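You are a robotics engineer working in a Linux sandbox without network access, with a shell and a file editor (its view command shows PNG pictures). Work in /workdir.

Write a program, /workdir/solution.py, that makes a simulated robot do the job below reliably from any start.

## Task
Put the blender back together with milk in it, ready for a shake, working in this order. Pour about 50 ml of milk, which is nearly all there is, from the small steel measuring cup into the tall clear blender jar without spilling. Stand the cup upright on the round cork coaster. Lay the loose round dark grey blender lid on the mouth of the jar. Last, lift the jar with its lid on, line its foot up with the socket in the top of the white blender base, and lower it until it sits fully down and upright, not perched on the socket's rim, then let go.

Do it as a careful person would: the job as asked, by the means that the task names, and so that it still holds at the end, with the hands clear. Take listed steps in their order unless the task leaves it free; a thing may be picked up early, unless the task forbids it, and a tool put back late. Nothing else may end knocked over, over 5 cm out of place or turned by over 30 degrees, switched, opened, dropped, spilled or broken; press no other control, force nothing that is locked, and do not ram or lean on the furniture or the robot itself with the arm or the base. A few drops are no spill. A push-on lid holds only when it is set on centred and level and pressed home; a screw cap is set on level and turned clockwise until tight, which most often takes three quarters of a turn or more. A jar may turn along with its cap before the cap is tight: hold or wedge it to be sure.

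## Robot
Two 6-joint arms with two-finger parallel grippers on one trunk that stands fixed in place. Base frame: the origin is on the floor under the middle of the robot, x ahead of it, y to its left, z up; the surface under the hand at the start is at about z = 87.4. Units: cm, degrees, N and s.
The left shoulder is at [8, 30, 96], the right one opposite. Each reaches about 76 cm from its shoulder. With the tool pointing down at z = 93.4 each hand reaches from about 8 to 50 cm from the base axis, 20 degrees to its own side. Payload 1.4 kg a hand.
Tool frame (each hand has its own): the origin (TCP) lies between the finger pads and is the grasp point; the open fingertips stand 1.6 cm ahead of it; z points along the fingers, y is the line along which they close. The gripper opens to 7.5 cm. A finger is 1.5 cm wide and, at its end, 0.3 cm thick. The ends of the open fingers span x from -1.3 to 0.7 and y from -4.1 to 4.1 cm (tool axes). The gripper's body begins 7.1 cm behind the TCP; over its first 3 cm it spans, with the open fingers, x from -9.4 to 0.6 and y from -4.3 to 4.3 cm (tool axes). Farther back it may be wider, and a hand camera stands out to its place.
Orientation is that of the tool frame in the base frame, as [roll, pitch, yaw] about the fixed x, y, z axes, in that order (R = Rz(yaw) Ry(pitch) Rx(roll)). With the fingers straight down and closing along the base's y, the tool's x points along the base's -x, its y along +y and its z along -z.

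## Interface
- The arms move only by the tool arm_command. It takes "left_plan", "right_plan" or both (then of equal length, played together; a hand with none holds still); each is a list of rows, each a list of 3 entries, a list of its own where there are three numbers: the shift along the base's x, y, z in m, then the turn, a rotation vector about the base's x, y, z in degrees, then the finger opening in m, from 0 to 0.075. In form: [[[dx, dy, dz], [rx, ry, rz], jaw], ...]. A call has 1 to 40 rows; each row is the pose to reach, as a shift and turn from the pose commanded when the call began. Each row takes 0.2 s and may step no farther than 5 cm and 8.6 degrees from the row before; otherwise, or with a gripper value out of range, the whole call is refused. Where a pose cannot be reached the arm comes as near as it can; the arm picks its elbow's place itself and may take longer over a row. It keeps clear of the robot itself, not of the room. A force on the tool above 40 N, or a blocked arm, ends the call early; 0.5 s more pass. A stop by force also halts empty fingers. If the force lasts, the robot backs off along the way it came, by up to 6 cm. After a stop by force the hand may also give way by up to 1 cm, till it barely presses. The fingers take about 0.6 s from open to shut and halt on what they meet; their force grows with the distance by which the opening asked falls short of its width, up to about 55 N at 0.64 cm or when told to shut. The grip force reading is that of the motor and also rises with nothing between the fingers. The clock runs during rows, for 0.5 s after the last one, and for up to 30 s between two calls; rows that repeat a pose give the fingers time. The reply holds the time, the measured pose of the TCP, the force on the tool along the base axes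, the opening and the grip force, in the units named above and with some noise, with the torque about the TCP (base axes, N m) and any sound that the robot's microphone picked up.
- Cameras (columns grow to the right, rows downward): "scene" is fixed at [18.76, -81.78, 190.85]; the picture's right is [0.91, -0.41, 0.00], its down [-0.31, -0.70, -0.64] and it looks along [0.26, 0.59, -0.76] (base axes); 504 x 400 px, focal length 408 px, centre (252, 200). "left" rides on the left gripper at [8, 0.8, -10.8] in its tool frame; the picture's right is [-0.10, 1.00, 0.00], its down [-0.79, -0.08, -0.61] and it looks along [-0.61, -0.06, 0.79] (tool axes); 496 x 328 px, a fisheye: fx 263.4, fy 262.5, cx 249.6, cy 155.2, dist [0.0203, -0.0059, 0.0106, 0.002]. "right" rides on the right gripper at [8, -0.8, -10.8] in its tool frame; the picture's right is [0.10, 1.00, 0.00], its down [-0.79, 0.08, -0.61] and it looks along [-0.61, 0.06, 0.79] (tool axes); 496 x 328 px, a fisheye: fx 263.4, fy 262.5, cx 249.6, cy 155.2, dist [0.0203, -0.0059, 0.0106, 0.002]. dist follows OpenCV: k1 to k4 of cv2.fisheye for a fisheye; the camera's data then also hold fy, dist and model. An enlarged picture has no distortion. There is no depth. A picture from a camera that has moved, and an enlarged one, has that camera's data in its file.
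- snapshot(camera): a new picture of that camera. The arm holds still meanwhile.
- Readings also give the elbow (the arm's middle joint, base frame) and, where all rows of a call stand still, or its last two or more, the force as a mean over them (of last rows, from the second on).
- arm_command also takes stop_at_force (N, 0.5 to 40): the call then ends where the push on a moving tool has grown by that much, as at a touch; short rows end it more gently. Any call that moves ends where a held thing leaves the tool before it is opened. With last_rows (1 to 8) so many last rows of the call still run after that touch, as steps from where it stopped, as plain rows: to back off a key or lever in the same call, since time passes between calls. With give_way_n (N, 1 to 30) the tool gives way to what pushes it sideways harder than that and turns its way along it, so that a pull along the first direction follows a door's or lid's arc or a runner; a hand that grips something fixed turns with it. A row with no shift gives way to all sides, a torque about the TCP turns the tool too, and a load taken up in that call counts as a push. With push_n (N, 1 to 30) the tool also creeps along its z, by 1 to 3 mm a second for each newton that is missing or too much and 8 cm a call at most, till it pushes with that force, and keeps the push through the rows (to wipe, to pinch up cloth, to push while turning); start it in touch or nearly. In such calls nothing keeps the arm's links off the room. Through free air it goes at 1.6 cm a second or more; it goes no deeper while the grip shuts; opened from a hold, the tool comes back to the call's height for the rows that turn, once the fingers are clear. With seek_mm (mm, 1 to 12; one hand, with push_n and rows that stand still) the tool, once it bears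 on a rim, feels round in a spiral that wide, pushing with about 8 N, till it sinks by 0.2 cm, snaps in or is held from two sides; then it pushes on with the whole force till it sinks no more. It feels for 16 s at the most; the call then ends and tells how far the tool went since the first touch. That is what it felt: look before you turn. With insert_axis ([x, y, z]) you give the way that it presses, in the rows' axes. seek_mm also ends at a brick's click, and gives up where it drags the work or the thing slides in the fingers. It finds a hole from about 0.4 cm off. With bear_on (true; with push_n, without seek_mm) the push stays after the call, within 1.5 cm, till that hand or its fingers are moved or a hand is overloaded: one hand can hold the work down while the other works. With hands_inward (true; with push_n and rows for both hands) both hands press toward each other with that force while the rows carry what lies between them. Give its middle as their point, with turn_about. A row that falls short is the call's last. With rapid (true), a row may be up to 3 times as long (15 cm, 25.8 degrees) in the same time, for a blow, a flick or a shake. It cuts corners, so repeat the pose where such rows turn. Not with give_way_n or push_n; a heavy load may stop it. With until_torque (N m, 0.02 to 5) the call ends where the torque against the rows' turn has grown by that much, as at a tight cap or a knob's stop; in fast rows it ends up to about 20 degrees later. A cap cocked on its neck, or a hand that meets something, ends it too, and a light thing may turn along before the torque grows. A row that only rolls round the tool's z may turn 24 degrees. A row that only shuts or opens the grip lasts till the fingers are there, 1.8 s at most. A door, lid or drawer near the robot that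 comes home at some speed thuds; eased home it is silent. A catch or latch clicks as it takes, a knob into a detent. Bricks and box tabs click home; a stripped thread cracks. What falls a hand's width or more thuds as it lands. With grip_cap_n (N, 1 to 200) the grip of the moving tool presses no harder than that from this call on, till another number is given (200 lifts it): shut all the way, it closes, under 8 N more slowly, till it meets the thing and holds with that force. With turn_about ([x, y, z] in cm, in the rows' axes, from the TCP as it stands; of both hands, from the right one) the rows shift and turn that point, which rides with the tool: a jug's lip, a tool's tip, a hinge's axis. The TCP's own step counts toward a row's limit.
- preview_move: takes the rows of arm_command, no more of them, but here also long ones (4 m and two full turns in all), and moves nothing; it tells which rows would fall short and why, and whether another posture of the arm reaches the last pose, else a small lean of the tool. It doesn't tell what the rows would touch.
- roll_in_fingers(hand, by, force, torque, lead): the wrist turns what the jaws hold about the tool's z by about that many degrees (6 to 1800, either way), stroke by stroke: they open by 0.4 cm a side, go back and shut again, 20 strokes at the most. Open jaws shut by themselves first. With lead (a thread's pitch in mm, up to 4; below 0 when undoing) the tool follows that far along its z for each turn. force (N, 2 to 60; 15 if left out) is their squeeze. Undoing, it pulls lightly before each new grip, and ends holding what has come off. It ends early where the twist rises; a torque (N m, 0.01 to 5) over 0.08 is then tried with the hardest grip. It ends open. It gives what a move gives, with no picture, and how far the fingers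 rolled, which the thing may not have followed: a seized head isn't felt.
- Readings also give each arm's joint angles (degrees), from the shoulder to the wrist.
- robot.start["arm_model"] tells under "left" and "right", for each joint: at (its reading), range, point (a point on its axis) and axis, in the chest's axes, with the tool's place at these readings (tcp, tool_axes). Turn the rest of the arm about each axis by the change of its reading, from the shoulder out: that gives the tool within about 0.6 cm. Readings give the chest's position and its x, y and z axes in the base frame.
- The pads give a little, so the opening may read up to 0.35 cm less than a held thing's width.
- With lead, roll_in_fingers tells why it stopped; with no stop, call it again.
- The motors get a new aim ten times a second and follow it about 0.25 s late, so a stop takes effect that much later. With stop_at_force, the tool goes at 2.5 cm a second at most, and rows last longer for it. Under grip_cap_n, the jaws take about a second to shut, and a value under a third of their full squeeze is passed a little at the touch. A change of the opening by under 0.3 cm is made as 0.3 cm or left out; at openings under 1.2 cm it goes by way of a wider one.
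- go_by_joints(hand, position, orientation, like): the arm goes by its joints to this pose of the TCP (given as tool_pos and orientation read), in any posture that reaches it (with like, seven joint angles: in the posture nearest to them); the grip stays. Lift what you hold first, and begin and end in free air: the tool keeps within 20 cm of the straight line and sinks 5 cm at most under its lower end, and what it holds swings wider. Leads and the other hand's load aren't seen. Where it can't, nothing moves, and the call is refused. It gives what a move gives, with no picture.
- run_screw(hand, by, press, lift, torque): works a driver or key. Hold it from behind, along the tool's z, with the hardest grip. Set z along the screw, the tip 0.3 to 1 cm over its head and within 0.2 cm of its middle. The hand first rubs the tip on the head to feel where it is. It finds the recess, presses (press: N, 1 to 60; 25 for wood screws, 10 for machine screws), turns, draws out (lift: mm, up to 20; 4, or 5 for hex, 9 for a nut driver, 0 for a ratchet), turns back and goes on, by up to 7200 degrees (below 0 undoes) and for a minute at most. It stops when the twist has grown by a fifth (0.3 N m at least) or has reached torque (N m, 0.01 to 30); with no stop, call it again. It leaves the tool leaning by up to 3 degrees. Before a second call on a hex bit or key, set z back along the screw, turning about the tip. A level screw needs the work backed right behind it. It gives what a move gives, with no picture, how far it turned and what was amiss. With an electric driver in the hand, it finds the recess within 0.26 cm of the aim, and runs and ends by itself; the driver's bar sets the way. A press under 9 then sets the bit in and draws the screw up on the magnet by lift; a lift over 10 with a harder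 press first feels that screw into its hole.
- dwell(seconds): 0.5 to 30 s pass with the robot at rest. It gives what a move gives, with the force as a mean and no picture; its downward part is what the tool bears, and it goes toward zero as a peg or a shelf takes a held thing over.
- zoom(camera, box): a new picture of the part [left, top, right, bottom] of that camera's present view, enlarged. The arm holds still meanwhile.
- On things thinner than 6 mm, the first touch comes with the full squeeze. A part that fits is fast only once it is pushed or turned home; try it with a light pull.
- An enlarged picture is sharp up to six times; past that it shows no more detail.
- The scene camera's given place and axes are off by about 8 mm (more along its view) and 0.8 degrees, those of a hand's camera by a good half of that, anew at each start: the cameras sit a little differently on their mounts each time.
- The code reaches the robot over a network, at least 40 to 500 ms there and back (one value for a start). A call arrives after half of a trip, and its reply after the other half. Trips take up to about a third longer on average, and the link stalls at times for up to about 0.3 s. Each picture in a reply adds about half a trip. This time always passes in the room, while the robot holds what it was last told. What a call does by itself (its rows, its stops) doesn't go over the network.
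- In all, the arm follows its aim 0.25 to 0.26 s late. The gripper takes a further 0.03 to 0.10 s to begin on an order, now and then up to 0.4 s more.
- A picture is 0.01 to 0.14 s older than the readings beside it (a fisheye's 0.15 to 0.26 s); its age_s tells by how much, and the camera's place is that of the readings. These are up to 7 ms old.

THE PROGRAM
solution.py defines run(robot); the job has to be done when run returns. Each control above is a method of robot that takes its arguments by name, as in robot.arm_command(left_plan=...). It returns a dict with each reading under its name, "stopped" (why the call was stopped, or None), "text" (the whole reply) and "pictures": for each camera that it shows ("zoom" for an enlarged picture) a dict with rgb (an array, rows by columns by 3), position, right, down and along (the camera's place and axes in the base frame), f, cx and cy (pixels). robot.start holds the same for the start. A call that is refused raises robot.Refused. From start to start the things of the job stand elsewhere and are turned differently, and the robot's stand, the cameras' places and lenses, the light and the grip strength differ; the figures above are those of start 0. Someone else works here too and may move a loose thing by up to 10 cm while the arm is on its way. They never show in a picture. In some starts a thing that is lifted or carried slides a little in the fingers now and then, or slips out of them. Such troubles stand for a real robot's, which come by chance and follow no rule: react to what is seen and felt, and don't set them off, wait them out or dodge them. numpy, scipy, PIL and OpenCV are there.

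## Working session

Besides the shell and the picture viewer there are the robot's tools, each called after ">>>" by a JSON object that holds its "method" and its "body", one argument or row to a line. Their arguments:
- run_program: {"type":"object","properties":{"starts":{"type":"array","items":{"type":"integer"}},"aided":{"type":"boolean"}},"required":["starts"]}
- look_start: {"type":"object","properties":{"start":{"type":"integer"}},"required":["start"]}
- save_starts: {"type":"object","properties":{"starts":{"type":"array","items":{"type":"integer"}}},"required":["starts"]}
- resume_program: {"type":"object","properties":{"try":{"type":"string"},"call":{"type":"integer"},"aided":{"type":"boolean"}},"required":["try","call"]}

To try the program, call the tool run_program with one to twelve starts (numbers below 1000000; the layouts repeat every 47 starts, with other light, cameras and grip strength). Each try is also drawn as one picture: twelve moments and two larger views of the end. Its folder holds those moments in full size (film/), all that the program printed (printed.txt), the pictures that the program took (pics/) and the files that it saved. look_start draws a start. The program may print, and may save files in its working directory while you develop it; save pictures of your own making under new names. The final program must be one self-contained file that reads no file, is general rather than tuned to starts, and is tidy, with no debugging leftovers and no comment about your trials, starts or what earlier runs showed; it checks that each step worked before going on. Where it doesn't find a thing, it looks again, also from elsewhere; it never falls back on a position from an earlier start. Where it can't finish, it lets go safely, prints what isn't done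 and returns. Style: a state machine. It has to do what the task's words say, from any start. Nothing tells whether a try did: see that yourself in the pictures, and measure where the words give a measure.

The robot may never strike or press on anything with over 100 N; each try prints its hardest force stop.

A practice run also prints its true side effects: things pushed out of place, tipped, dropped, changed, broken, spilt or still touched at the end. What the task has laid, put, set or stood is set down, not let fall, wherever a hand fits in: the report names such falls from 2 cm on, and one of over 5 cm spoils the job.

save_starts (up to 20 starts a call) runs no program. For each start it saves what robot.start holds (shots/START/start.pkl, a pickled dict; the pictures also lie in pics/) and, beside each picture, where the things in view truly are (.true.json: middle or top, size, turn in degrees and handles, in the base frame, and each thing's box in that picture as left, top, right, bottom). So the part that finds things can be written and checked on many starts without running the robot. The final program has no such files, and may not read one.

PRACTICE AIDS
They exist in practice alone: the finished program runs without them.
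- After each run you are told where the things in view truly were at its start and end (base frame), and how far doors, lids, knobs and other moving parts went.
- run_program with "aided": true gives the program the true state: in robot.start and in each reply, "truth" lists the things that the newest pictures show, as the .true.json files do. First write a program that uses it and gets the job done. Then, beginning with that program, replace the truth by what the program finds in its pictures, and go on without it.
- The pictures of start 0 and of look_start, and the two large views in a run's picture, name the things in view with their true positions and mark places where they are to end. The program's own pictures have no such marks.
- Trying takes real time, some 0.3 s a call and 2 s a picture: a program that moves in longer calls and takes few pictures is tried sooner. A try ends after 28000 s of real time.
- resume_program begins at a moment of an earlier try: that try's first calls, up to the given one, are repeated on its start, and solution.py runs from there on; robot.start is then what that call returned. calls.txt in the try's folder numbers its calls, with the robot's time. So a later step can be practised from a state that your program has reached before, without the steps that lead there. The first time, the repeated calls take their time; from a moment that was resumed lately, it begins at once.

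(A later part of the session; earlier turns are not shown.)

```bash
cd /workdir && cat src/p40_routes.py src/p45_body.py
```

```text
# ---------------------------------------------------------------- routes

TRAVEL_GAP = 1.8


def find_route(start, goal, scale, spread, gap_of, rng):
    """States that lead from start to goal around obstacles, with two corners at most.

    The gap that is asked for grows from what the two ends have to TRAVEL_GAP.
    """
    ends = np.array([start, goal])
    at_ends = gap_of(ends) - 0.2

    def length(d):
        return np.linalg.norm(d / scale, axis=-1)

    def free(states):
        flat = states.reshape(-1, len(goal))
        gaps = np.concatenate([gap_of(some) for some in np.array_split(flat, len(flat) // 600 + 1)])
        asked = np.minimum(TRAVEL_GAP, (at_ends + 0.08 * length(flat[:, None] - ends)).min(1))
        return (gaps > asked).reshape(states.shape[:-1])

    def roughly_free(a, b):
        return free(np.linspace(a, b, 11)[1:-1]).all(0)

    def line(*corners):
        legs = [np.linspace(a, b, int(np.abs((b - a) / scale).max()) + 2)[1:] for a, b in zip(corners, corners[1:])]
        return np.vstack([start] + legs)

    if free(line(start, goal)).all():
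        return line(start, goal)
    for wider in (0.6, 1.0, 1.6, 2.4, 1.0):
        size = 300, len(goal)
        share = np.clip(rng.uniform(-0.3, 1.3, (300, 1)) + rng.normal(0, 0.4, size), 0, 1)
        nodes = start + share * (goal - start) + wider * spread * rng.normal(size=size) * rng.random((300, 1))
        nodes = np.vstack([ends, nodes[free(nodes)][:110]])
        first, last = (np.vstack([end, nodes[roughly_free(end, nodes)]]) for end in ends)
        total = length(first - start)[:, None] + length(first[:, None] - last) + length(last - goal)
        order = np.argsort(total * rng.uniform(1, 1.25, total.shape), axis=None)[:250]
        i, j = np.unravel_index(order, total.shape)
        for a, b in np.stack([first[i], last[j]], 1)[roughly_free(first[i], last[j])][:30]:
            if free(line(start, a, b, goal)).all():
                return line(start, a, b, goal)
    return None


def paced(poses, step, angle):
    """Splits a path into the rows of several calls, each starting and ending gently."""
    lengths = np.maximum(np.linalg.norm(np.diff(poses[:, :3, 3], axis=0), axis=1) / step,
                         np.linalg.norm(turn_between(poses[:-1], poses[1:]), axis=1) / angle)
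    s = np.r_[0, np.cumsum(lengths + 1e-6)]
    turning, calls = Slerp(s, Rotation.from_matrix(poses[:, :3, :3])), int(s[-1] / 24) + 1
    t = np.linspace(0, 1, int(1.5 * s[-1] / calls) + 2)[1:]
    for k in range(calls):
        at = np.minimum((k + t * t * (3 - 2 * t)) / calls, 1) * s[-1]
        yield pose(turning(at).as_matrix(), np.stack([np.interp(at, s, c) for c in poses[:, :3, 3].T], -1))


class Stopped(Trouble):
    """The robot ended a move early."""


class Arm:
    """An arm with its readings. Poses are true ones, joint angles are those that it reads.

    Its errors are the offsets of six joints, the shift of its stand and the slip of its camera mount.
    """

    ERROR_SPREAD = np.array([0.8, 0.6, 0.8, 2.5, 2.5, 3.0, 1.2, 0.3, 0.3, 0.4, 0.4, 0.5, 0.35, 0.35, 0.35])
    FRICTION_LAG = np.array([0.18, 0.25, 0.32, 0.28, 0.25, 0.28])
    STIFFNESS = np.array([80.0, 80, 80, 10, 10, 10])
    MOST_TRAIL = 6.0

    def __init__(self, robot, hand):
        self.robot, self.hand = robot, hand
        self.errors, self.lag, self.jaw = np.zeros(15), np.zeros(6), WIDE
        self.load, self.aim_known = np.zeros(4), False
        self.read(robot.start)
        self.aim = self.meant = self.q
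        self.mount = inv(forward(hand, self.q)) @ View(robot.start["pictures"][hand]).T

    def read(self, reply):
        R = Rotation.from_euler("xyz", reply[self.hand + "_orientation"], degrees=True).as_matrix()
        self.q = inverse(self.hand, pose(R, reply[self.hand + "_tool_pos"]))
        if np.isnan(self.q).any():
            self.q = np.delete(reply[self.hand + "_joint angles"], 2)
        self.width = reply[self.hand + "_gripper_width"]

    def tool(self, q=None, errors=None):
        q, e = self.q if q is None else q, self.errors if errors is None else errors
        return shifted(forward(self.hand, q + e[:6]), e[6:9])

    def camera(self, q=None, errors=None):
        return self.tool(q, errors) @ nudge(self.mount, (self.errors if errors is None else errors)[9:])

    def joints(self, T):
        return inverse(self.hand, shifted(T, -self.errors[6:9])) - self.errors[:6]

    def room(self, q):
        return np.minimum(joint_room(q), joint_room(q + self.errors[:6]) + 2)

    def balls(self, q=None, jaw=None):
        q, jaw = self.q if q is None else q, self.width if jaw is None else jaw
        return arm_balls(self.hand, q + self.errors[:6], jaw) + np.r_[self.errors[6:9], 0]

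    def gap(self, q, jaw, things, others=None):
        """Least gap of the arm from the room, the trunk, itself and the balls in others."""
        balls = self.balls(q, jaw)
        outer = balls[..., :-len(FORE_BALLS) - len(UPPER_BALLS), :]
        gaps = [room_gap(balls, things), (box_distance(outer[..., :3], TRUNK) - outer[..., 3]).min(-1),
                ball_gap(outer[..., :-len(WRIST_BALLS), :], balls[..., -len(UPPER_BALLS):, :])]
        if others is not None:
            gaps.append(ball_gap(balls, others) - 2.0)
        return np.minimum.reduce(gaps)

    def route(self, goal, things, others, rng):
        """Tool poses that take the empty hand to another posture, or None."""
        def gap_of(q):
            return np.where(joint_room(q) > room, self.gap(q, self.jaw, things, others), -99)

        room = min(joint_room(np.array([self.q, goal])).min() - 0.5, 2.0)
        states = find_route(self.q, goal, np.array([1.5, 1.5, 2, 3, 4, 6]), np.array([20, 25, 25, 25, 25, 35]),
                            gap_of, rng)
        return None if states is None else self.tool(states)

    def sag(self, q):
        """Degrees by which each joint gives under the load (its centre times its weight, and its weight)."""
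        moment = forward(self.hand, q + np.eye(7, 6, -1))[:, 2] @ self.load / 100
        return np.degrees(np.degrees(moment[1:] - moment[0]) / self.STIFFNESS)

    def _take(self, reply, aim):
        self.read(reply)
        self.aim = aim
        if reply["stopped"]:
            self.aim, self.meant, self.aim_known = self.q + self.sag(self.q), self.q, False
            raise Stopped(reply["stopped"])

    def by_joints(self, aim):
        T, self.aim_known = forward(self.hand, aim), True
        angles = Rotation.from_matrix(T[:3, :3]).as_euler("xyz", degrees=True)
        self._take(self.robot.go_by_joints(hand=self.hand, position=T[:3, 3].tolist(), orientation=angles.tolist(),
                                           like=np.insert(aim, 2, 0).tolist()), aim)

    def by_rows(self, aims):
        begin = forward(self.hand, self.aim)
        rows = through([begin] + list(forward(self.hand, aims)), 4.9, 8.5)[1:]
        plan = [[((T[:3, 3] - begin[:3, 3]) / 100).tolist(), turn_between(begin, T).tolist(), self.jaw / 100]
                for T in rows]
        self._take(self.robot.arm_command(**{self.hand + "_plan": plan}), aims[-1])

    def _play(self, aims, expected):
        """Rows count a tool that ends far behind its aim as blocked, so heavy loads go by the joints."""
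        if not self.aim_known:
            self.by_joints(self.aim)
        places = forward(self.hand, np.array([self.aim] + aims))[:, :3, 3]
        if np.linalg.norm(places[-1] - forward(self.hand, expected)[:3, 3]) < self.MOST_TRAIL:
            return self.by_rows(aims)
        way = np.cumsum(np.linalg.norm(np.diff(places, axis=0), axis=1))
        for share in np.linspace(0, 1, int(way[-1] / 5) + 2)[1:-1]:
            self.by_joints(aims[np.abs(way - share * way[-1]).argmin()])
        self.by_joints(aims[-1])

    def follow(self, poses, step=3.5, angle=7.0, touching=False):
        """Moves along the poses; each joint's aim leads by what friction and the load take away.

        In touch with something, it goes on from where it was meant to be, so that pressure does not build up.
        """
        for part in paced(through([self.tool(self.meant if touching else self.q)] + list(poses)), step, angle):
            wanted, begin = self.joints(part), self.meant if touching else self.q
            if np.isnan(wanted).any():
                raise Trouble("a pose on the way is out of reach")
            rest, aims = self.aim - begin - self.lag - self.sag(begin), []
            for before, q in zip(np.vstack([begin, wanted]), wanted):
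                self.lag = np.clip(self.lag + 4 * (q - before), -self.FRICTION_LAG, self.FRICTION_LAG)
                aims.append(q + self.lag + self.sag(q) + rest)
            self.meant = wanted[-1]
            self._play(aims, self.meant)

    def bear(self, weight, centre=(0, 0, 0)):
        """Takes up or gives up a load without moving."""
        bare = self.aim - self.sag(self.q)
        self.load = weight * np.r_[centre, 1.0]
        self._play(list(np.linspace(self.aim, bare + self.sag(self.q), 7)[1:]), self.q)

    def relax(self):
        """Aims at where the arm is, so that it does not spring when the fingers open."""
        self.load, self.lag, self.meant = np.zeros(4), np.zeros(6), self.q
        self.aim = self.aim if self.aim_known else self.q
        self._play(list(np.linspace(self.aim, self.q, 4)[1:]), self.q)

    def miss(self, T):
        """How far the tool is from T, with a degree counted as 0.15 cm."""
        now = self.tool()
        return max(np.linalg.norm(now[:3, 3] - T[:3, 3]), 0.15 * np.linalg.norm(turn_between(now, T)))

    def settle(self, T, within=0.15):
        for _ in range(5):
            if self.miss(T) < within:
                return
            self.follow([T], 1.0, 2.5)

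    def set_jaw(self, jaw):
        self.jaw = jaw
        self.by_rows([self.aim] * 3)
```

```bash
cd /workdir && cat src/p50_camera.py src/p55_calibration.py src/p60_outlines.py
```

```text
# ---------------------------------------------------------------- pictures


class View:
    """A picture with its lens and the pose T of its camera (x right, y down, z along)."""

    def __init__(self, picture, T=None):
        self.rgb = np.ascontiguousarray(picture["rgb"])
        self.grey = cv2.cvtColor(self.rgb, cv2.COLOR_RGB2GRAY).astype(np.float32)
        u, _, vt = np.linalg.svd(np.array([picture["right"], picture["down"], picture["along"]]).T)
        self.given = pose(u @ vt, picture["position"])
        self.T = self.given if T is None else T
        self.focal = np.array([picture["f"], picture.get("fy", picture["f"])])
        self.centre = np.array([picture["cx"], picture["cy"]]) - 0.5
        self.fisheye = np.array(picture["dist"]) if picture.get("model") == "fisheye" else None
        self.size = np.array(self.grey.shape[::-1])

    @property
    def eye(self):
        return self.T[:3, 3]

    def _stretch(self, angle):
        return 1 + np.polyval(np.r_[self.fisheye[::-1], 0], angle * angle)

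    def project(self, X, T=None):
        T = self.T if T is None else T
        d = (X - T[:3, 3]) @ T[:3, :3]
        if self.fisheye is None:
            return d[..., :2] / np.maximum(d[..., 2:], 1e-3) * self.focal + self.centre
        r = np.hypot(d[..., 0], d[..., 1]) + 1e-9
        angle = np.minimum(np.arctan2(r, d[..., 2]), 1.6)
        return d[..., :2] * (angle * self._stretch(angle) / r)[..., None] * self.focal + self.centre

    def ground(self, X, T):
        """Where points seen on the counter lie if the camera stands at T instead."""
        d = (X - self.eye) @ self.T[:3, :3] @ T[:3, :3].T
        return T[:3, 3] + d * (COUNTER - T[2, 3]) / d[..., 2:]

    def inside(self, uv, border=2):
        return ((uv > border) & (uv < self.size - 1 - border)).all(-1)


def hidden(eye, X, balls, margin=0.3):
    """Which of the points X (n, 3) lie behind one of the balls, seen from the eye."""
    far = np.linalg.norm(X - eye, axis=-1, keepdims=True)
    c = balls[:, :3] - eye
    depth = (X - eye) / far @ c.T
    aside = (c * c).sum(-1) - depth ** 2
    return ((depth > 0.5) & (depth < far) & (aside < (balls[:, 3] + margin) ** 2)).any(-1)


class CounterMap:
    """The counter's grain seen from above by the scene camera; hand pictures are located on it."""

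    CELL = 0.125
    CORNER = np.array([28.0, -80.0])
    GRID = np.dstack(np.meshgrid(np.arange(28, 84, CELL), np.arange(-80, 52, CELL), COUNTER))

    def __init__(self, views):
        grey, self.known = np.zeros(self.GRID.shape[:2], np.float32), np.zeros(self.GRID.shape[:2], bool)
        for view in views:
            top, seen = self._from_above(view)
            grey[seen] = top[seen]
            self.known |= seen
        self.grain = self._grain(grey, self.known)
        self.sift = cv2.SIFT_create(contrastThreshold=0.03)
        self.spots, self.marks = self._features(self.grain, self.known)

    def _points(self, cells):
        return np.c_[np.asarray(cells) * self.CELL + self.CORNER, np.full(len(cells), COUNTER)]

    def _from_above(self, view):
        uv = view.project(self.GRID).astype(np.float32)
        top = cv2.remap(view.grey, uv, None, cv2.INTER_CUBIC)
        d = self.GRID - view.eye
        pixel = (d * d).sum(-1) / np.abs(d[..., 2]) / view.focal[0]
        return top, view.inside(uv) & (pixel < 0.55) & (top > 0.3 * np.percentile(view.grey, 80))

    @staticmethod
    def _grain(grey, seen):
        weight, log = seen.astype(np.float32), np.log(np.maximum(grey, 8))
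        mean = cv2.GaussianBlur(log * weight, (0, 0), 12) / (cv2.GaussianBlur(weight, (0, 0), 12) + 1e-6)
        return np.clip(128 + 260 * cv2.GaussianBlur((log - mean) * weight, (0, 0), 1.2), 0, 255).astype(np.uint8)

    def _features(self, grain, seen):
        keys, marks = self.sift.detectAndCompute(grain, cv2.erode(seen.astype(np.uint8), np.ones((7, 7))))
        return np.array([k.pt for k in keys]), marks

    def _feature_pairs(self, view):
        top, seen = self._from_above(view)
        spots, marks = self._features(self._grain(top, seen), seen)
        if len(spots) < 12:
            return [], []
        near = cdist(spots, self.spots) < 12 / self.CELL
        unlike = cdist(marks, self.marks) + 1e4 * ~near
        best, rows = np.argsort(unlike, 1)[:, :2], np.arange(len(spots))
        good = unlike[rows, best[:, 0]] < 0.85 * unlike[rows, best[:, 1]]
        if good.sum() < 12:
            return [], []
        a, b = spots[good], self.spots[best[good, 0]]
        agree = cv2.findHomography(a, b, cv2.RANSAC, 3.0, maxIters=5000)[1].ravel() > 0
        return a[agree], b[agree]

    def _patch_pairs(self, view, half=12, search=5):
        top, seen = self._from_above(view)
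        grain, wide = self._grain(top, seen), half + search
        usable = cv2.blur((seen & self.known).astype(np.float32), (2 * half + 1,) * 2) > 0.95
        a, b = [], []
        for y, x in np.argwhere(usable[wide:-wide:half, wide:-wide:half]) * half + wide:
            c = cv2.matchTemplate(self.grain[y - wide:y + wide + 1, x - wide:x + wide + 1],
                                  grain[y - half:y + half + 1, x - half:x + half + 1], cv2.TM_CCOEFF_NORMED)
            _, best, _, (i, j) = cv2.minMaxLoc(c)
            if best < 0.8 or min(i, j) == 0 or max(i, j) == 2 * search:
                continue
            c = c[j - 1:j + 2, i - 1:i + 2]
            mixed = (c[2, 2] + c[0, 0] - c[2, 0] - c[0, 2]) / 4
            curve = np.array([[c[1, 2] + c[1, 0] - 2 * best, mixed], [mixed, c[2, 1] + c[0, 1] - 2 * best]])
            if np.linalg.eigvalsh(curve).max() < -0.01:
                slope = np.array([c[1, 2] - c[1, 0], c[2, 1] - c[0, 1]]) / 2
                a.append([x, y])
                b.append(np.array([x + i - search, y + j - search]) - np.linalg.solve(curve, slope))
        return a, b

    def locate(self, view):
        """Corrects view.T by the grain. Gives the matched pixels and places, or None."""
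        for pairs in (self._feature_pairs, self._patch_pairs, self._patch_pairs):
            a, b = pairs(view)
            if len(a) < 20:
                return None
            uv, X, T = view.project(self._points(a)), self._points(b), view.T
            fit = least_squares(lambda x: (view.project(X, nudge(T, x)) - uv).ravel(), np.zeros(6),
                                loss="cauchy", f_scale=0.5)
            view.T = nudge(T, fit.x)
        good = np.linalg.norm(fit.fun.reshape(-1, 2), axis=1) < 1.0
        return (uv[good], X[good]) if good.sum() >= 45 else None


def true_cameras(scene, arms, sightings):
    """Finds the true pose of the scene camera and sets the errors of the arms.

    A sighting is (arm, joint angles, hand view, pixels, places on the counter as the scene view shows them).
    """
    given, starts = scene.given, [view.T for _, _, view, _, _ in sightings]
    own = {arm: slice(6 + 15 * i, 21 + 15 * i) for i, arm in enumerate(arms)}
    shared = 6 + 15 * len(arms)
    spread = np.r_[[0.8] * 6, np.tile(Arm.ERROR_SPREAD, len(arms))]

    def misfit(i, x):
        arm, q, view, uv, X = sightings[i]
        C, model = nudge(starts[i], x[shared + 6 * i:][:6]), arm.camera(q, x[own[arm]])
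        off = (view.project(scene.ground(X, nudge(given, x[:6])), C) - uv).ravel() / 0.35
        return np.r_[off / (1 + off * off / 4) ** 0.25, (C[:3, 3] - model[:3, 3]) / 0.1, turn_between(model, C) / 0.25]

    x = np.r_[scene.eye - given[:3, 3], turn_between(given, scene.T), *(arm.errors for arm in arms),
              np.zeros(6 * len(sightings))]
    for _ in range(5):
        weight = np.r_[spread ** -2, np.zeros(len(x) - shared)]
        normal, slope = np.diag(weight), weight * x
        for i, (arm, *_) in enumerate(sightings):
            columns, r = np.r_[0:6, own[arm], shared + 6 * i + np.arange(6)], misfit(i, x)
            J = np.stack([misfit(i, x + 1e-4 * (np.arange(len(x)) == c)) - r for c in columns], 1) / 1e-4
            normal[np.ix_(columns, columns)] += J.T @ J
            slope[columns] += J.T @ r
        x -= np.linalg.solve(normal, slope)
    for arm in arms:
        arm.errors = x[own[arm]]
    return nudge(given, x[:6])


# ---------------------------------------------------------------- finding things by their outlines


def edge(points, thick=0.0, seen_from=(0, 0), dark=0.0, weight=1.0):
    """Rows of an outline. Each holds a place and its direction, the offset from there to the silhouette
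    of a round body, two directions from which the edge shows, the side that is darker, and a weight."""
    columns = [points, unit(np.gradient(points, axis=0)), *seen_from]
    numbers = np.broadcast_arrays(thick, dark * weight, weight * (dark == 0), points[:, 0])[:3]
    return np.c_[np.hstack([np.broadcast_to(c, points.shape) for c in columns]), np.transpose(numbers)]


def hoop(radius, z, half=0, above=0, step=0.6, **kind):
    """A level circle, or its near (1) or far (-1) half, as seen from above (1) or below (-1)."""
    n = int(2 * np.pi * radius / step)
    return edge(ring(radius, z, n), seen_from=(half * ring(1, 0, n), above * UP), **kind)


def flanks(line, radius, step=0.6, dark=0.0, **kind):
    """Both silhouettes of a round body along a line."""
    rows = along(np.c_[line, np.broadcast_to(radius, len(line))], step)
    return np.vstack([edge(rows[:, :3], s * rows[:, 3], dark=s * dark, **kind) for s in (1, -1)])


def upright_line(*heights):
    return np.outer(heights, UP)


def raised(outline, height):
    return outline + np.r_[0, 0, height, np.zeros(outline.shape[1] - 3)]


CUP_HANDLE = along([[5.0, -0.7, 5.1], [11.45, -1.0, 5.1], [12.15, -0.7, 5.1], [12.45, 0, 5.1],
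                    [12.15, 0.7, 5.1], [11.45, 1.0, 5.1], [5.0, 0.7, 5.1]], 0.4)
CUP_OUTLINE = np.vstack([hoop(3.82, 5.08, half=1, thick=0.1, step=0.4), hoop(3.82, 5.08, half=-1, above=1, thick=0.1),
                         hoop(3.82, 5.08, above=1, thick=-0.09, step=0.4), hoop(3.52, 0.12, half=1),
                         flanks(upright_line(0.5, 4.7), [3.56, 3.79], 0.4)])
FOOT_OUTLINE = np.vstack([hoop(4.76, 0, half=1, above=1, dark=1, step=0.4), flanks(upright_line(0.2, 2.2), 4.78, dark=1),
                          hoop(4.84, 3.15, half=1, weight=0.5), hoop(5.6, 4.5, half=1, weight=0.5)])
GLASS_OUTLINE = np.vstack([FOOT_OUTLINE, flanks(upright_line(5.5, 21.5), [5.84, 7.18])])
HANDLE_OUTLINE = flanks(JAR_HANDLE, TUBE, 0.4)
LID_OUTLINE = np.vstack([hoop(7.4, 1.69, half=1), hoop(7.4, 1.69, half=-1, above=1, dark=1),
                         hoop(7.3, 0.86, half=1, weight=0.5), hoop(7.3, 0.86, half=-1, above=-1, dark=-1),
                         hoop(1.98, 4.28, above=1, step=0.4), hoop(1.98, 1.76, half=1, above=1, step=0.4, weight=0.5),
                         flanks(upright_line(2.0, 4.1), KNOB, 0.4, seen_from=(0, UP))])

# For each thing the part that looks the same from all round, and the part that tells its heading.
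OUTLINES = {
    "cup": (CUP_OUTLINE, edge(CUP_HANDLE)),
    "jar": (np.vstack([GLASS_OUTLINE, hoop(7.1, 22.05), hoop(4.8, 3.0, half=-1, above=1, dark=1)]), HANDLE_OUTLINE),
    "closed jar": (np.vstack([GLASS_OUTLINE, raised(LID_OUTLINE, LID_ON_JAR[2, 3])]), HANDLE_OUTLINE),
    "lid": (LID_OUTLINE, None),
    "coaster": (hoop(4.76, COASTER_TOP, step=0.4), None),
    "base": (np.vstack([hoop(SOCKET_INNER, SOCKET_RIM), hoop(SOCKET_OUTER, SOCKET_RIM),
                        hoop(SOCKET_INNER, SOCKET_FLOOR, half=-1, above=1, weight=0.5),
                        flanks(upright_line(SOCKET_FLOOR + 0.3, SOCKET_RIM - 0.2), SOCKET_OUTER, 0.4)]), None),
}


# The least scores of these parts at which a thing counts as seen, and a ball (x, z, radius) around it.
LEAST = {"cup": (0.36, 0.30), "jar": (0.27, 0.20), "closed jar": (0.36, 0.20),
         "lid": (0.42,), "coaster": (0.42,), "base": (0.36,)}
BOUNDS = {"cup": (4, 3, 9.5), "jar": (1, 11, 15), "closed jar": (1, 12, 16),
          "lid": (0, 2, 9), "coaster": (0, 0, 7), "base": (0, 15, 8)}

# Balls that cover the parts of a thing through which nothing shows.
LID_COVER = np.vstack([np.c_[ring(5.3, 1.3, 10), np.full(10, 2.3)], [0, 0, 1.8, 3.4]])
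COVERS = {"cup": np.array([[0, 0, 2.7, 4.3]]), "lid": LID_COVER, "jar": np.array([[0, 0, 2.2, 5.8]]),
          "closed jar": np.vstack([moved_balls(LID_ON_JAR, LID_COVER), [0, 0, 2.2, 5.8]])}
DIRECTIONS = unit(np.random.default_rng(0).normal(size=(200, 3)))


def bounds(name, T, margin=0.0):
    x, z, radius = BOUNDS[name]
    return placed(T, [[x, 0, z]])[0], radius + margin


def silhouette(X, way, radius, eye):
    """Where the sight grazes a round body that runs along the way through X."""
    aside = np.cross(way, eye - X)
    return X + radius * aside / np.sqrt(np.maximum((aside * aside).sum(-1, keepdims=True) - radius ** 2, 1.0))


def whole(name):
    return np.vstack([part for part in OUTLINES[name] if part is not None])


class Look:
    """The direction of the edges in a view, whatever their contrast, except where balls hide them."""

    BLURS = np.array([0.6, 1.0, 1.5, 2.2, 3.3, 5.0])

    def __init__(self, view, balls=()):
        self.view, self.blurred = view, {}
        log = np.log(view.rgb.astype(np.float32) + 12)
        grey, colour = log.mean(2), cv2.GaussianBlur(log[..., 0] - log[..., 2], (0, 0), 1.0)
        fine = cv2.GaussianBlur(grey, (0, 0), 0.5) - 0.8 * cv2.GaussianBlur(grey, (0, 0), 1.5)
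        slopes = [cv2.Scharr(c, -1, 1, 0) + 1j * cv2.Scharr(c, -1, 0, 1) for c in (fine, colour, grey)]
        power = np.abs(slopes[0]) ** 2 + np.abs(slopes[1]) ** 2
        either = (slopes[0] ** 2 + slopes[1] ** 2) / (power + 2 * np.median(power) + 1e-6)
        signed = slopes[2] / np.sqrt(np.abs(slopes[2]) ** 2 + 4 * np.median(np.abs(slopes[2]) ** 2) + 1e-6)
        self.maps = np.dstack([either.real, either.imag, signed.real, signed.imag]).astype(np.float32)
        self.free = np.ones(grey.shape, np.float32)
        for *centre, radius in balls:
            sight = unit(centre - view.eye)
            if sight @ view.T[:3, 2] > 0.2:
                across = unit(np.cross(sight, view.T[:3, 0]))
                rim = centre + ring(radius, 0, 12) @ [across, np.cross(sight, across), sight]
                cv2.fillConvexPoly(self.free, view.project(rim).round().astype(np.int32), 0)

    def _lookup(self, uv, pixels):
        blur = self.BLURS[np.abs(self.BLURS - pixels).argmin()]
        if blur not in self.blurred:
            soft = cv2.GaussianBlur(self.maps, (0, 0), blur)
            self.blurred[blur] = np.pad(np.dstack([soft * self.free[..., None], self.free]), ((1, 1), (1, 1), (0, 0)))
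        u, v = (np.clip(uv[..., i] + 1.5, 0, self.view.size[i] + 1).astype(int) for i in (0, 1))
        return self.blurred[blur][v, u]

    def match(self, outline, T, grain, like):
        """Summed agreement of the outline at the poses T with the edges, and the summed weight that shows.

        Each piece counts by its length in the picture; which pieces face the camera goes by the poses in like.
        """
        view = self.view
        X, way = placed(T, outline[:, :3]), outline[:, 3:6] @ np.swapaxes(T[..., :3, :3], -1, -2)
        to_eye = ((view.eye - like[..., None, :3, 3]) @ like[..., :3, :3]) - outline[:, :3]
        far = np.linalg.norm(to_eye, axis=-1)
        facing, level = ((to_eye * outline[:, i:i + 3]).sum(-1) / far for i in (6, 9))
        shows = (facing >= 0) & ((level > 0.08) | (outline[:, 11] == 0))
        length = np.sqrt(np.maximum(1 - ((to_eye * outline[:, 3:6]).sum(-1) / far) ** 2, 0))
        length *= shows * np.minimum(np.linalg.norm(view.eye - like[..., None, :3, 3], axis=-1) / far, 1.5)
        X = silhouette(X, way, outline[:, 12:13], view.eye)
        uv = view.project(X)
        dx, dy = np.moveaxis(unit(view.project(X + 0.05 * way) - uv), -1, 0)
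        c, s, gx, gy, free = np.moveaxis(self._lookup(uv, grain * view.focal[0] / far[0].mean()), -1, 0)
        dark, plain = outline[:, 13] * length, outline[:, 14] * length
        found = plain * (c * (dy * dy - dx * dx) - 2 * s * dx * dy) + dark * (gy * dx - gx * dy)
        return found.sum(-1), ((plain + np.abs(dark)) * free).sum(-1)


def matched(looks, outline, poses, grain=0.03, like=None):
    """For each pose, the shares of an outline that lie on edges and that show; edges are blurred by grain cm."""
    sums = [np.sum([look.match(outline, some, grain, some if like is None else like[None]) for look in looks], 0)
            for some in np.array_split(poses, len(poses) // 400 + 1)]
    return np.hstack(sums) / np.abs(outline[:, 13:]).sum()


def agreement(looks, outline, poses, grain=0.03):
    """How well what shows of an outline lies on the edges at each pose, up to 1."""
    found, showing = matched(looks, outline, poses, grain)
    return found / np.maximum(showing, 0.4)


def score(looks, outline, T):
    return agreement(looks, outline, T[None])[0]


def missing(looks, name, T):
    """Whether enough of a thing's place shows, but not the thing."""
    found, showing = matched(looks, OUTLINES[name][0], T[None], 0.06)[:, 0]
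    return showing > 0.3 and found < 0.45 * LEAST[name][0] * showing


def best_places(looks, outline, T, xs, ys, count=1):
    """The best distinct poses among those shifted from T over a level grid."""
    poses = shifted(T, np.dstack(np.meshgrid(xs, ys, 0.0)))
    step = xs[1] - xs[0]
    found = agreement(looks, outline, poses.reshape(-1, 4, 4), 0.6 * step).reshape(poses.shape[:2])
    peaks = found == maximum_filter(found, int(2.5 / step))
    return poses[peaks][np.argsort(-found[peaks])[:count]]


def polish(looks, outline, T, frame, spread):
    """The best pose near T, by the cross-entropy method; spread is that of shifts and turns in the frame."""
    rng, spread, local = np.random.default_rng(0), np.asarray(spread, float), inv(frame) @ T
    mean, cov = np.zeros(6), np.eye(6)

    def poses_of(x):
        return frame @ pose(turn(x[..., 3:] * spread[3:]), x[..., :3] * spread[:3]) @ local

    for _ in range(12):
        x = rng.multivariate_normal(mean, cov, 70 * np.count_nonzero(spread))
        poses = poses_of(x)
        grain = 0.3 * placed(poses, outline[::8, :3]).std(0).mean()
        found = matched(looks, outline, poses, grain, poses_of(mean))[0] - 0.002 * (x * x) @ (spread > 0)
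        best = x[np.argsort(-found)[:len(x) // 7]]
        mean, cov = best.mean(0), 0.8 * np.cov(best.T) + 0.2 * cov
    return poses_of(mean)


def fit_standing(looks, name, T, reach):
    """The pose of a standing thing within reach of T, and how sure that is: from 1 on it counts as seen."""
    body, handle = OUTLINES[name]
    steps = np.arange(-reach, reach + 0.01, 0.15 + reach / 80)
    T = best_places(looks, body, T, steps, steps)[0]
    T = polish(looks, body, T, T, [0.15, 0.15, 0, 0, 0, 0])
    if handle is not None:
        poses = T @ standing(0, 0, 0, np.arange(0, 360, 0.7))
        T = poses[matched(looks, handle, poses, 0.08)[0].argmax()]
        T = polish(looks, whole(name), T, T, [0.05, 0.05, 0, 0, 0, 0.7])
    return T, min(score(looks, part, T) / least for part, least in zip(OUTLINES[name], LEAST[name]))


CUP_INNER, CUP_FLOOR = 3.55, 0.2


def milk_seen(looks, cup):
    """Millilitres in a standing cup, from the height at which the milk meets the far wall; None if unclear."""
    levels, arc, sums = np.arange(CUP_FLOOR - 0.1, 3.2, 0.02), edge(ring(CUP_INNER, 0, 120)[32:89]), 0
    for look in looks:
        T = polish([look], whole("cup"), cup, cup, [0.25, 0.25, 0, 0, 0, 1.0])
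        poses = standing(T[0, 3], T[1, 3], T[2, 3] + levels, bearing(look.view.eye - T[:3, 3]))
        sums = sums + matched([look], arc, poses)[0] * (score([look], CUP_OUTLINE, T) > LEAST["cup"][0])
    level = np.average(levels, weights=np.exp((sums - sums.max()) / 0.02))
    return np.pi * CUP_INNER ** 2 * max(level - CUP_FLOOR, 0) if sums.max() > 0.25 else None


def tilt_that_leaves(millilitres):
    """The tilt at which the cup holds no more than this."""
    tilts, x = np.arange(90, 20, -0.5), np.linspace(-CUP_INNER, CUP_INNER, 200)
    depth = np.maximum(CUP_HEIGHT - CUP_FLOOR - np.outer(np.tan(np.radians(tilts)), CUP_INNER - x), 0)
    return np.interp(millilitres, depth @ np.sqrt(CUP_INNER ** 2 - x * x) * 2 * (x[1] - x[0]), tilts)
```

```bash
cd /workdir && cat src/p65_plans.py src/p70_senses.py
```

```text
# ---------------------------------------------------------------- grips and plans

# T is the tool in the thing's frame, and back the way from there to where the open hand waits.
# The opening lies between the two widths while the thing is held. A cup pours toward lip.
Grip = namedtuple("Grip", "T back jaw widths cost lip", defaults=[0.0])


def jar_grips():
    """The fingers cross the handle, so that the jar's weight bears on their faces."""
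    for across, depth, cost in ((58, 2.7, 0), (74, 2.7, 0), (90, 2.5, 0.3), (99, 1.7, 1), (106, 0.5, 5)):
        for side, (lean, z) in product((1, -1), ((83, 10.8), (90, 11.2), (90, 12.6), (97, 13.8), (104, 14.8))):
            T = pose(spin(1, 5.2) @ pointing(180 + side * across, lean), [9.88 + 0.091 * z, 0, z]) @ pose(p=depth * UP)
            yield Grip(T, -(depth + 4.2) * T[:3, 2], 3.6, (1.1, 1.7), abs(lean - 93) / 20 + cost)


def cup_grips():
    """By the edges of the handle, or else by the rim, away from where it pours."""
    for lean, lip in product((-30, -15, 0, 15, 30, 42, 52, 58), (90, -90)):
        yield Grip(pose(pointing(180, lean), [7.8, 0, 4.9]), 4 * UP, 4.6, (1.3, 2.2), 0.5 * (not 0 <= lean < 55), lip)
    for place, side, lean in product((-110, -85, -60, -40, 40, 60, 85, 110), (1, -1), (25, 45)):
        T = standing(0, 0, 0, place) @ pose(pointing(90 * side, lean), [3.75, 0, CUP_HEIGHT - 0.6])
        yield Grip(T, 4.5 * UP, 3.6, (0.1, 1.2), 2.0, place + 180)


def lid_grips():
    for heading, lean in product(range(-75, 76, 25), (40, 52)):
        yield Grip(pose(pointing(heading, lean), 3.3 * UP), 3.5 * UP, 6.8, (3.4, 4.3), 0.0)


GRIPS = {"jar": list(jar_grips()), "cup": list(cup_grips()), "lid": list(lid_grips())}
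GRIPS["closed jar"] = GRIPS["jar"]
HEADINGS = np.arange(0, 360, 15.0)
LIFT, MOST_TILT, MOVE_COST = 2.5, 97.0, 4.0


def shortfall(value, least, enough):
    """Nothing where the value is enough, more as it nears the least, and infinite below that."""
    return np.where(value > least, 2 * (np.maximum(enough - value, 0) / (enough - least)) ** 2, np.inf)


def strain(arm, chain, jaw, things):
    """How awkward it is for the tool to pass through a chain of poses (links, ..., 4, 4)."""
    q = arm.joints(np.asarray(chain))
    cost = shortfall(arm.room(q).min(0), 2, 14)
    fine = np.flatnonzero(np.isfinite(cost))
    for some in np.array_split(fine, len(fine) // 500 + 1):
        gaps = arm.gap(q.reshape(len(q), -1, 6)[:, some], jaw, things)
        cost.flat[some] += shortfall(gaps.min(0), 0.5, 2.2)
    return cost


def grip_strain(arm, grip, poses, things):
    """The strain of taking or leaving a thing at these poses."""
    T = poses @ grip.T
    chain = [T, poses @ shifted(grip.T, grip.back)]
    reaches = arm.room(arm.joints(shifted(T, LIFT * UP))) > 2
    return np.where(reaches, strain(arm, chain, grip.jaw, things) + grip.cost / 2, np.inf)


def turned(T):
    """A pose in all headings."""
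    return T @ standing(0, 0, 0, HEADINGS)


def free_places(name, things):
    """Poses on the counter at which a thing may be put down."""
    x, y = np.meshgrid(COUNTER_EDGE + np.arange(7.5, 21, 4), np.arange(-12, 46, 5.0))
    poses = turned(shifted(things["kitchen"], np.c_[x.ravel(), y.ravel(), 0 * x.ravel()])[:, None]).reshape(-1, 4, 4)
    return poses[room_gap(moved_balls(poses, SKIN[name]), without(things, name), worktop=False) > 2.0]


def pouring(jar, grip, heading, tilt):
    """The pose of the cup as it pours toward a heading, with all of it above the jar's mouth."""
    R = spin(2, heading) @ spin(1, tilt) @ spin(2, -grip.lip)
    high = JAR_HEIGHT + np.maximum(1.8, 1.4 + CUP_HEIGHT * np.cos(np.radians(tilt)))
    lip = jar[:3, 3] + spin(2, heading) @ [-1.5, 0, 0] + np.multiply.outer(high, UP)
    return pose(R, lip - R @ spin(2, grip.lip) @ [CUP_RIM, 0, CUP_HEIGHT])


def pour_strain(arm, grip, things):
    """For each heading, the strain of pouring that way."""
    cups = np.array([pouring(things["jar"], grip, HEADINGS, tilt) for tilt in (0, 35, 70, MOST_TILT)])
    clear = room_gap(moved_balls(cups, SKIN["cup"]), without(things, "cup")).min(0) > 0.6
    return np.where(clear, strain(arm, cups @ grip.T, grip.widths[1], without(things, "cup")), np.inf)


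def coaster_places(things):
    return turned(shifted(things["coaster"], COASTER_TOP * UP))


def coaster_strain(arm, grip, things):
    """For each heading, the strain of standing the cup on the coaster."""
    places, others = coaster_places(things), without(things, "cup", "coaster")
    clear = room_gap(moved_balls(places, SKIN["cup"]), others) > 0.4
    return np.where(clear, grip_strain(arm, grip, places, others), np.inf)


def lid_places(jars):
    return turned((jars @ LID_ON_JAR)[..., None, :, :])


def lid_strain(arm, grip, things, jars):
    """For each pose of the jar and each heading, the strain of laying the lid on it."""
    places = lid_places(jars)
    return strain(arm, [places @ grip.T, places @ shifted(grip.T, grip.back)], grip.jaw, without(things, "lid", "jar"))


def lid_strain_at(arms, things, jars):
    """For each pose of the jar, the least strain of laying the lid on it."""
    spots, index = np.unique(jars[:, :3, 3].round(2), axis=0, return_inverse=True)
    costs = [lid_strain(arm, grip, things, pose(p=spots)).min(-1) for arm in arms for grip in GRIPS["lid"][:2]]
    return np.min(costs, 0)[index.ravel()]


def seat_places(things):
    return turned(shifted(things["base"], SOCKET_FLOOR * UP))


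def seat_strain(arm, grip, things, eye):
    """For each heading, the strain of seating the jar; the arm should not hide the socket from the eye."""
    seats = seat_places(things)
    chain = [seats @ shifted(grip.T, d) for d in (0 * UP, (SOCKET_RIM - SOCKET_FLOOR + LIFT) * UP, grip.back)]
    cost = strain(arm, chain, grip.jaw, without(things, "jar", "closed jar", "lid"))
    rim = placed(things["base"], ring(SOCKET_OUTER, SOCKET_RIM, 16))
    for i in np.flatnonzero(np.isfinite(cost)):
        cost[i] += 1.5 * hidden(eye, rim, arm.balls(arm.joints(chain[1][i]), 1.5)).mean()
    return cost


def easiest(costs):
    """The index of the cheapest heading, with cheap neighbours preferred."""
    if not np.isfinite(costs.min()):
        raise Trouble("the goal is out of reach with this grip")
    return (costs + (np.roll(costs, 1).clip(0, 3) + np.roll(costs, -1).clip(0, 3)) / 4).argmin()


Move = namedtuple("Move", "cost arm grip place")


def plan_move(name, T, arms, things, finish_with, finish_from, usable):
    """The first grip of the cheapest way to a goal, and the place for the thing if it must be put down.

    finish_with(arm, grip) is the cost of finishing with that grip, finish_from(poses) that of the pose
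    from which the thing is taken for the last time, and usable(arm, grip) the cost of beginning with a grip.
    """
    pairs = list(product(arms, GRIPS[name]))
    now, finish = (np.array([cost(arm, grip) for arm, grip in pairs]) for cost in (usable, finish_with))
    direct = now + finish + finish_from(T[None])[0]
    best = Move(direct.min(), *pairs[direct.argmin()], None)
    places = free_places(name, things)
    if best.cost < MOVE_COST + 1 or not len(places):
        return best
    table = np.array([grip_strain(arm, grip, places, without(things, name)) for arm, grip in pairs])
    left = (table + finish[:, None]).min(0) + finish_from(places)
    for _ in range(3):
        left = np.minimum(left, MOVE_COST + (table + (table + left).min(1, keepdims=True)).min(0))
    total = now[:, None] + MOVE_COST + table + left + apart(places, T) / 40
    i, k = np.unravel_index(total.argmin(), total.shape)
    return best if best.cost <= total[i, k] else Move(total[i, k], *pairs[i], places[k])


# ---------------------------------------------------------------- moving about and looking

# T is the pose of the thing in the tool's frame.
Held = namedtuple("Held", "name arm grip T")


class Moved(Trouble):
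    """A thing is no longer where it was seen."""


class Body:
    """Both arms and the three cameras, with what is known of the things."""

    STRIPS = [(50, -46), (50, -13), (50, 20)]
    SIGHT = unit(np.array([0, -0.25, 1.0]))

    def __init__(self, robot):
        self.robot, self.rng = robot, np.random.default_rng(0)
        self.arms = [Arm(robot, hand) for hand in SIDE]
        self.scene = View(robot.start["pictures"]["scene"])
        self.things, self.lost, self.held = {}, set(), None

    def other(self, arm):
        return self.arms[arm is self.arms[0]]

    def free_arms(self):
        return [arm for arm in self.arms if not self.held or arm is not self.held.arm]

    def held_pose(self):
        return self.held.arm.tool() @ self.held.T

    def in_way_of(self, arm):
        """Balls of the other arm and of what it holds."""
        balls = self.other(arm).balls()
        if self.held and self.held.arm is not arm:
            return np.vstack([balls, moved_balls(self.held_pose(), SKIN[self.held.name])])
        return balls

    def travel(self, arm, path, step, angle, pauses=()):
        """Follows a path. Before it, and at some distances from its end, it looks whether anything has moved."""
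        left = np.linalg.norm(path[:, :3, 3] - path[-1, :3, 3], axis=1)
        for leg in np.split(path, sorted({np.argmax(left < far) for far in pauses if left[0] > far + 3})):
            self.watch()
            arm.follow(leg, step, angle)

    def reach(self, arm, postures, pauses=()):
        """Goes to the first of the postures to which there is a way; tells whether there was one."""
        for q in postures[:3]:
            path = arm.route(q, self.things, self.in_way_of(arm), self.rng)
            if path is not None:
                self.travel(arm, path, 4.5, 8.0, pauses)
                return True
        return False

    def go(self, arm, q, pauses=()):
        if not self.reach(arm, [q, q], pauses):
            raise Trouble(f"there is no free way for the {arm.hand} arm")

    def park(self, *arms):
        for arm in arms or self.free_arms():
            if np.abs(arm.q - PARKED).max() > 5:
                self.go(arm, PARKED)

    def viewpoints(self, arm, name, T, distances, slopes):
        """Free postures from which the hand's camera sees a thing, nearest first."""
        middle, radius = bounds(name, T)
        low, high = [-130, -15, -50, distances[0]], [130, 80, 50, distances[1]]
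        heading, lean, roll, far = self.rng.uniform(low, high, (8000, 4)).T
        cameras = (pose(pointing(heading, lean, roll)) @ arm.mount)[:, :3, :3]
        sight = cameras @ self.SIGHT
        eyes, slope = middle - far[:, None] * sight, -np.degrees(np.arcsin(sight[:, 2]))
        q = arm.joints(pose(cameras, eyes) @ inv(arm.mount))
        fine = np.flatnonzero((arm.room(q) > 8) & (slope > slopes[0]) & (slope < slopes[1]))[:600]
        rays = np.linspace(np.c_[eyes[fine], np.ones(len(fine))], np.r_[middle, radius / 3], 14, axis=1)[:, :11]
        clear = np.minimum(room_gap(rays, without(self.things, name, "coaster"), worktop=False),
                           ball_gap(rays, self.other(arm).balls())) > 0
        fine = fine[clear & (arm.gap(q[fine], arm.jaw, self.things, self.in_way_of(arm)) > 3.5)]
        cost = np.linalg.norm(q[fine] - arm.q, axis=1) - 3 * np.minimum(arm.room(q[fine]), 20) + 3 * far[fine]
        return q[fine[np.argsort(cost)]]

    def post(self, arm, name, T, distances, slopes):
        """Brings a hand's camera to where it sees a thing. Gives the arm, or None if it does not get there."""
        return arm if self.reach(arm, self.viewpoints(arm, name, T, distances, slopes)) else None

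    def enlarged(self, camera, wide, *regions):
        """The part of a camera's wide view that holds some balls, each a middle and a radius."""
        uv = wide.project(np.vstack([middle + radius * DIRECTIONS for middle, radius in regions]))
        span = np.clip(np.ptp(uv, axis=0), wide.size / 6, wide.size)
        low = np.clip((uv.min(0) + uv.max(0) - span) / 2, 0, wide.size - span)
        reply = self.robot.zoom(camera=camera, box=[int(c) for c in np.r_[low, low + span]])
        view = View(reply["pictures"]["zoom"])
        view.T = wide.T @ inv(wide.given) @ view.given
        return view

    def strips(self):
        return [self.enlarged("scene", self.scene, (np.array([x, y, COUNTER + 2]), 22)) for x, y in self.STRIPS]

    def hand_view(self, arm):
        return View(self.robot.snapshot(camera=arm.hand)["pictures"][arm.hand], arm.camera())

    def look_at(self, view, name, T):
        """The edges of a view, without those of the arms and the other things in front of a thing."""
        things = {**self.things, self.held.name: self.held_pose()} if self.held else self.things
        covers = [moved_balls(at, COVERS[other]) for other, at in without(things, name).items() if other in COVERS]
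        balls = np.vstack([arm.balls() for arm in self.arms] + covers)
        far = np.linalg.norm(balls[:, :3] - view.eye, axis=1)
        return Look(view, balls[(far > balls[:, 3] + 1.5) & (far < np.linalg.norm(bounds(name, T)[0] - view.eye) + 4)])

    def looks(self, name, T, reach=2.0, hand=None, helper=None):
        """Looks at a thing by the scene camera, the camera of the working hand and, enlarged, that of a helper."""
        region = bounds(name, T, reach)
        views = [self.enlarged("scene", self.scene, region)]
        if hand:
            views.append(self.hand_view(hand))
        if helper:
            views.append(self.enlarged(helper.hand, self.hand_view(helper), region))
        return [self.look_at(view, name, T) for view in views]

    def gone(self):
        """The loose things that are missing from their places, though these can be seen."""
        things = without(self.things, "kitchen", "base", *self.lost)
        if not things:
            return []
        overview = self.enlarged("scene", self.scene, *(bounds(*thing) for thing in things.items()))
        return [name for name, T in things.items()
                if missing([self.look_at(overview, name, T)], name, T) and missing(self.looks(name, T), name, T)]

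    def watch(self):
        gone = self.gone()
        if gone:
            raise Moved(f"the {gone[0]} has moved")

    def note(self, name, T):
        self.things[name] = T
        self.lost.discard(name)

    def refine(self, name, **cameras):
        """Measures a known thing afresh; tells whether it is seen about where it was."""
        T, (body, handle) = self.things[name], OUTLINES[name]
        looks = self.looks(name, T, **cameras)
        T = polish(looks, whole(name), T, T, [0.4, 0.4, 0, 0, 0, 0 if handle is None else 1.5])
        seen = score(looks, body, T) > LEAST[name][0]
        if seen:
            self.note(name, T)
        return seen

    def taken(self, name, T):
        """Whether another thing is known to stand at a place."""
        others = without(self.things, name, "kitchen", *self.lost)
        return any(apart(T, at) < 6 and {name, other} != {"cup", "coaster"} for other, at in others.items())

    def spot(self, name, T, reach, **cameras):
        """Notes where a thing stands, and how it is turned, if it is seen within reach of T; tells whether it is."""
        T, sure = fit_standing(self.looks(name, T, reach, **cameras), name, T, reach)
        if self.taken(name, T):
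            return False
        if reach > 4:
            return sure > 0.7 and self.spot(name, T, 0.8, **cameras)
        if sure >= 1:
            self.note(name, T)
        return sure >= 1

    def see_askew(self, name, **cameras):
        """Measures a thing that may sit too high or tilted on another; tells whether it is seen."""
        T, outline = self.things[name], whole(name)
        looks = self.looks(name, T, 4.0, **cameras)
        spread = np.array([0.2, 0.2, 0.15, 1.0, 1.0, 0 if OUTLINES[name][1] is None else 2.0])
        guesses = ((T, 1), (T, 4), (shifted(T, (SOCKET_RIM - SOCKET_FLOOR) * UP), 4))
        fits = np.array([polish(looks, outline, guess, guess, wider * spread) for guess, wider in guesses])
        best = fits[(matched(looks, outline, fits)[0] - [0, 0.03, 0.05]).argmax()]
        seen = score(looks, OUTLINES[name][0], best) > LEAST[name][0]
        if seen:
            self.note(name, best)
        return seen

    def spot_near(self, name):
        T = self.things[name]
        return self.see_askew(name) if T[2, 3] > COUNTER + 1 else self.spot(name, T, 12)

    def candidates(self, name):
        """The likeliest places for a thing anywhere on the counter."""
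        if name == "base":
            views, spans = [self.enlarged("scene", self.scene, (np.array([76, -22, COUNTER + 16]), 26))], ((60, 92), (-50, 5))
        else:
            views, spans = self.strips(), ((30, 72), (-70, 45))
        looks = [self.look_at(view, name, standing(60, 0, COUNTER)) for view in views]
        x, y = (np.arange(*span, 0.3) for span in spans)
        places = best_places(looks, OUTLINES[name][0][::3], standing(0, 0, COUNTER), x, y, 12)
        fits = [fit_standing(looks, name, T, 0.5) for T in places if not self.taken(name, T)]
        return [T for T, _ in sorted(fits, key=lambda fit: -fit[1])[:3]]

    def find(self, name):
        """Finds a thing that is not in hand: where it was, near there, anywhere, and then with the hands' cameras."""
        if self.held and self.held.name == name:
            return
        if name in self.things:
            if self.refine(name) or name in self.lost and self.spot_near(name):
                return
            self.park()
            if self.refine(name) or self.spot_near(name):
                return
        self.lost.add(name)
        self.park()
        guesses = self.candidates(name)
        if any(self.spot(name, T, 1.5) for T in guesses):
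            return
        sweep = [standing(48, y, COUNTER) for y in (-45, -25, -5, 15)] * (name != "base")
        for T in ([self.things[name]] if name in self.things else []) + guesses[:1] + sweep:
            for arm in sorted(self.free_arms(), key=lambda a: -SIDE[a.hand] * T[1, 3]):
                if self.post(arm, name, T, (35, 50), (45, 80)):
                    seen = self.spot(name, T, 12, helper=arm)
                    self.park(arm)
                    if seen:
                        return
        raise Trouble(f"the {name} is not to be found")

    def calibration_postures(self, arm, count):
        """Postures that show the counter to the hand's camera and differ as much as may be."""
        q = self.rng.uniform(JOINT_LOW, JOINT_HIGH, (60000, 6))
        q[:, 0] = self.rng.uniform(-25, 55, len(q))
        q = q[joint_room(q) > 12]
        C = arm.camera(q)
        sight, high = C[:, :3, :3] @ self.SIGHT, C[:, 2, 3] - COUNTER
        x, y, _ = (C[:, :3, 3] - sight * (high / sight[:, 2])[:, None] - self.things["kitchen"][:3, 3]).T
        q = q[(sight[:, 2] < -0.55) & (high > 15) & (x > -34) & (x < -18) & (y > -25) & (y < 45)]
        q = q[arm.gap(q, WIDE, self.things) > 5.5]
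        chosen = [q[0]]
        while len(chosen) < count:
            chosen.append(q[cdist(q / q.std(0), chosen / q.std(0)).min(1).argmax()])
        return chosen

    def sight_counter(self, arm, counter, found):
        """Adds to found pictures of the counter from many postures, each located on the counter's map."""
        for _ in range(3):
            if len(found) >= 6:
                break
            todo = self.calibration_postures(arm, 8)
            while todo and len(found) < 8:
                if self.reach(arm, [todo.pop(cdist([arm.q], todo).argmin())]):
                    view = self.hand_view(arm)
                    match = counter.locate(view)
                    if match:
                        some = self.rng.permutation(len(match[0]))[:60]
                        found.append((arm, arm.q, view, match[0][some], match[1][some]))
        self.park(arm)
        if len(found) < 4:
            raise Trouble(f"the {arm.hand} camera does not recognise the counter")
```

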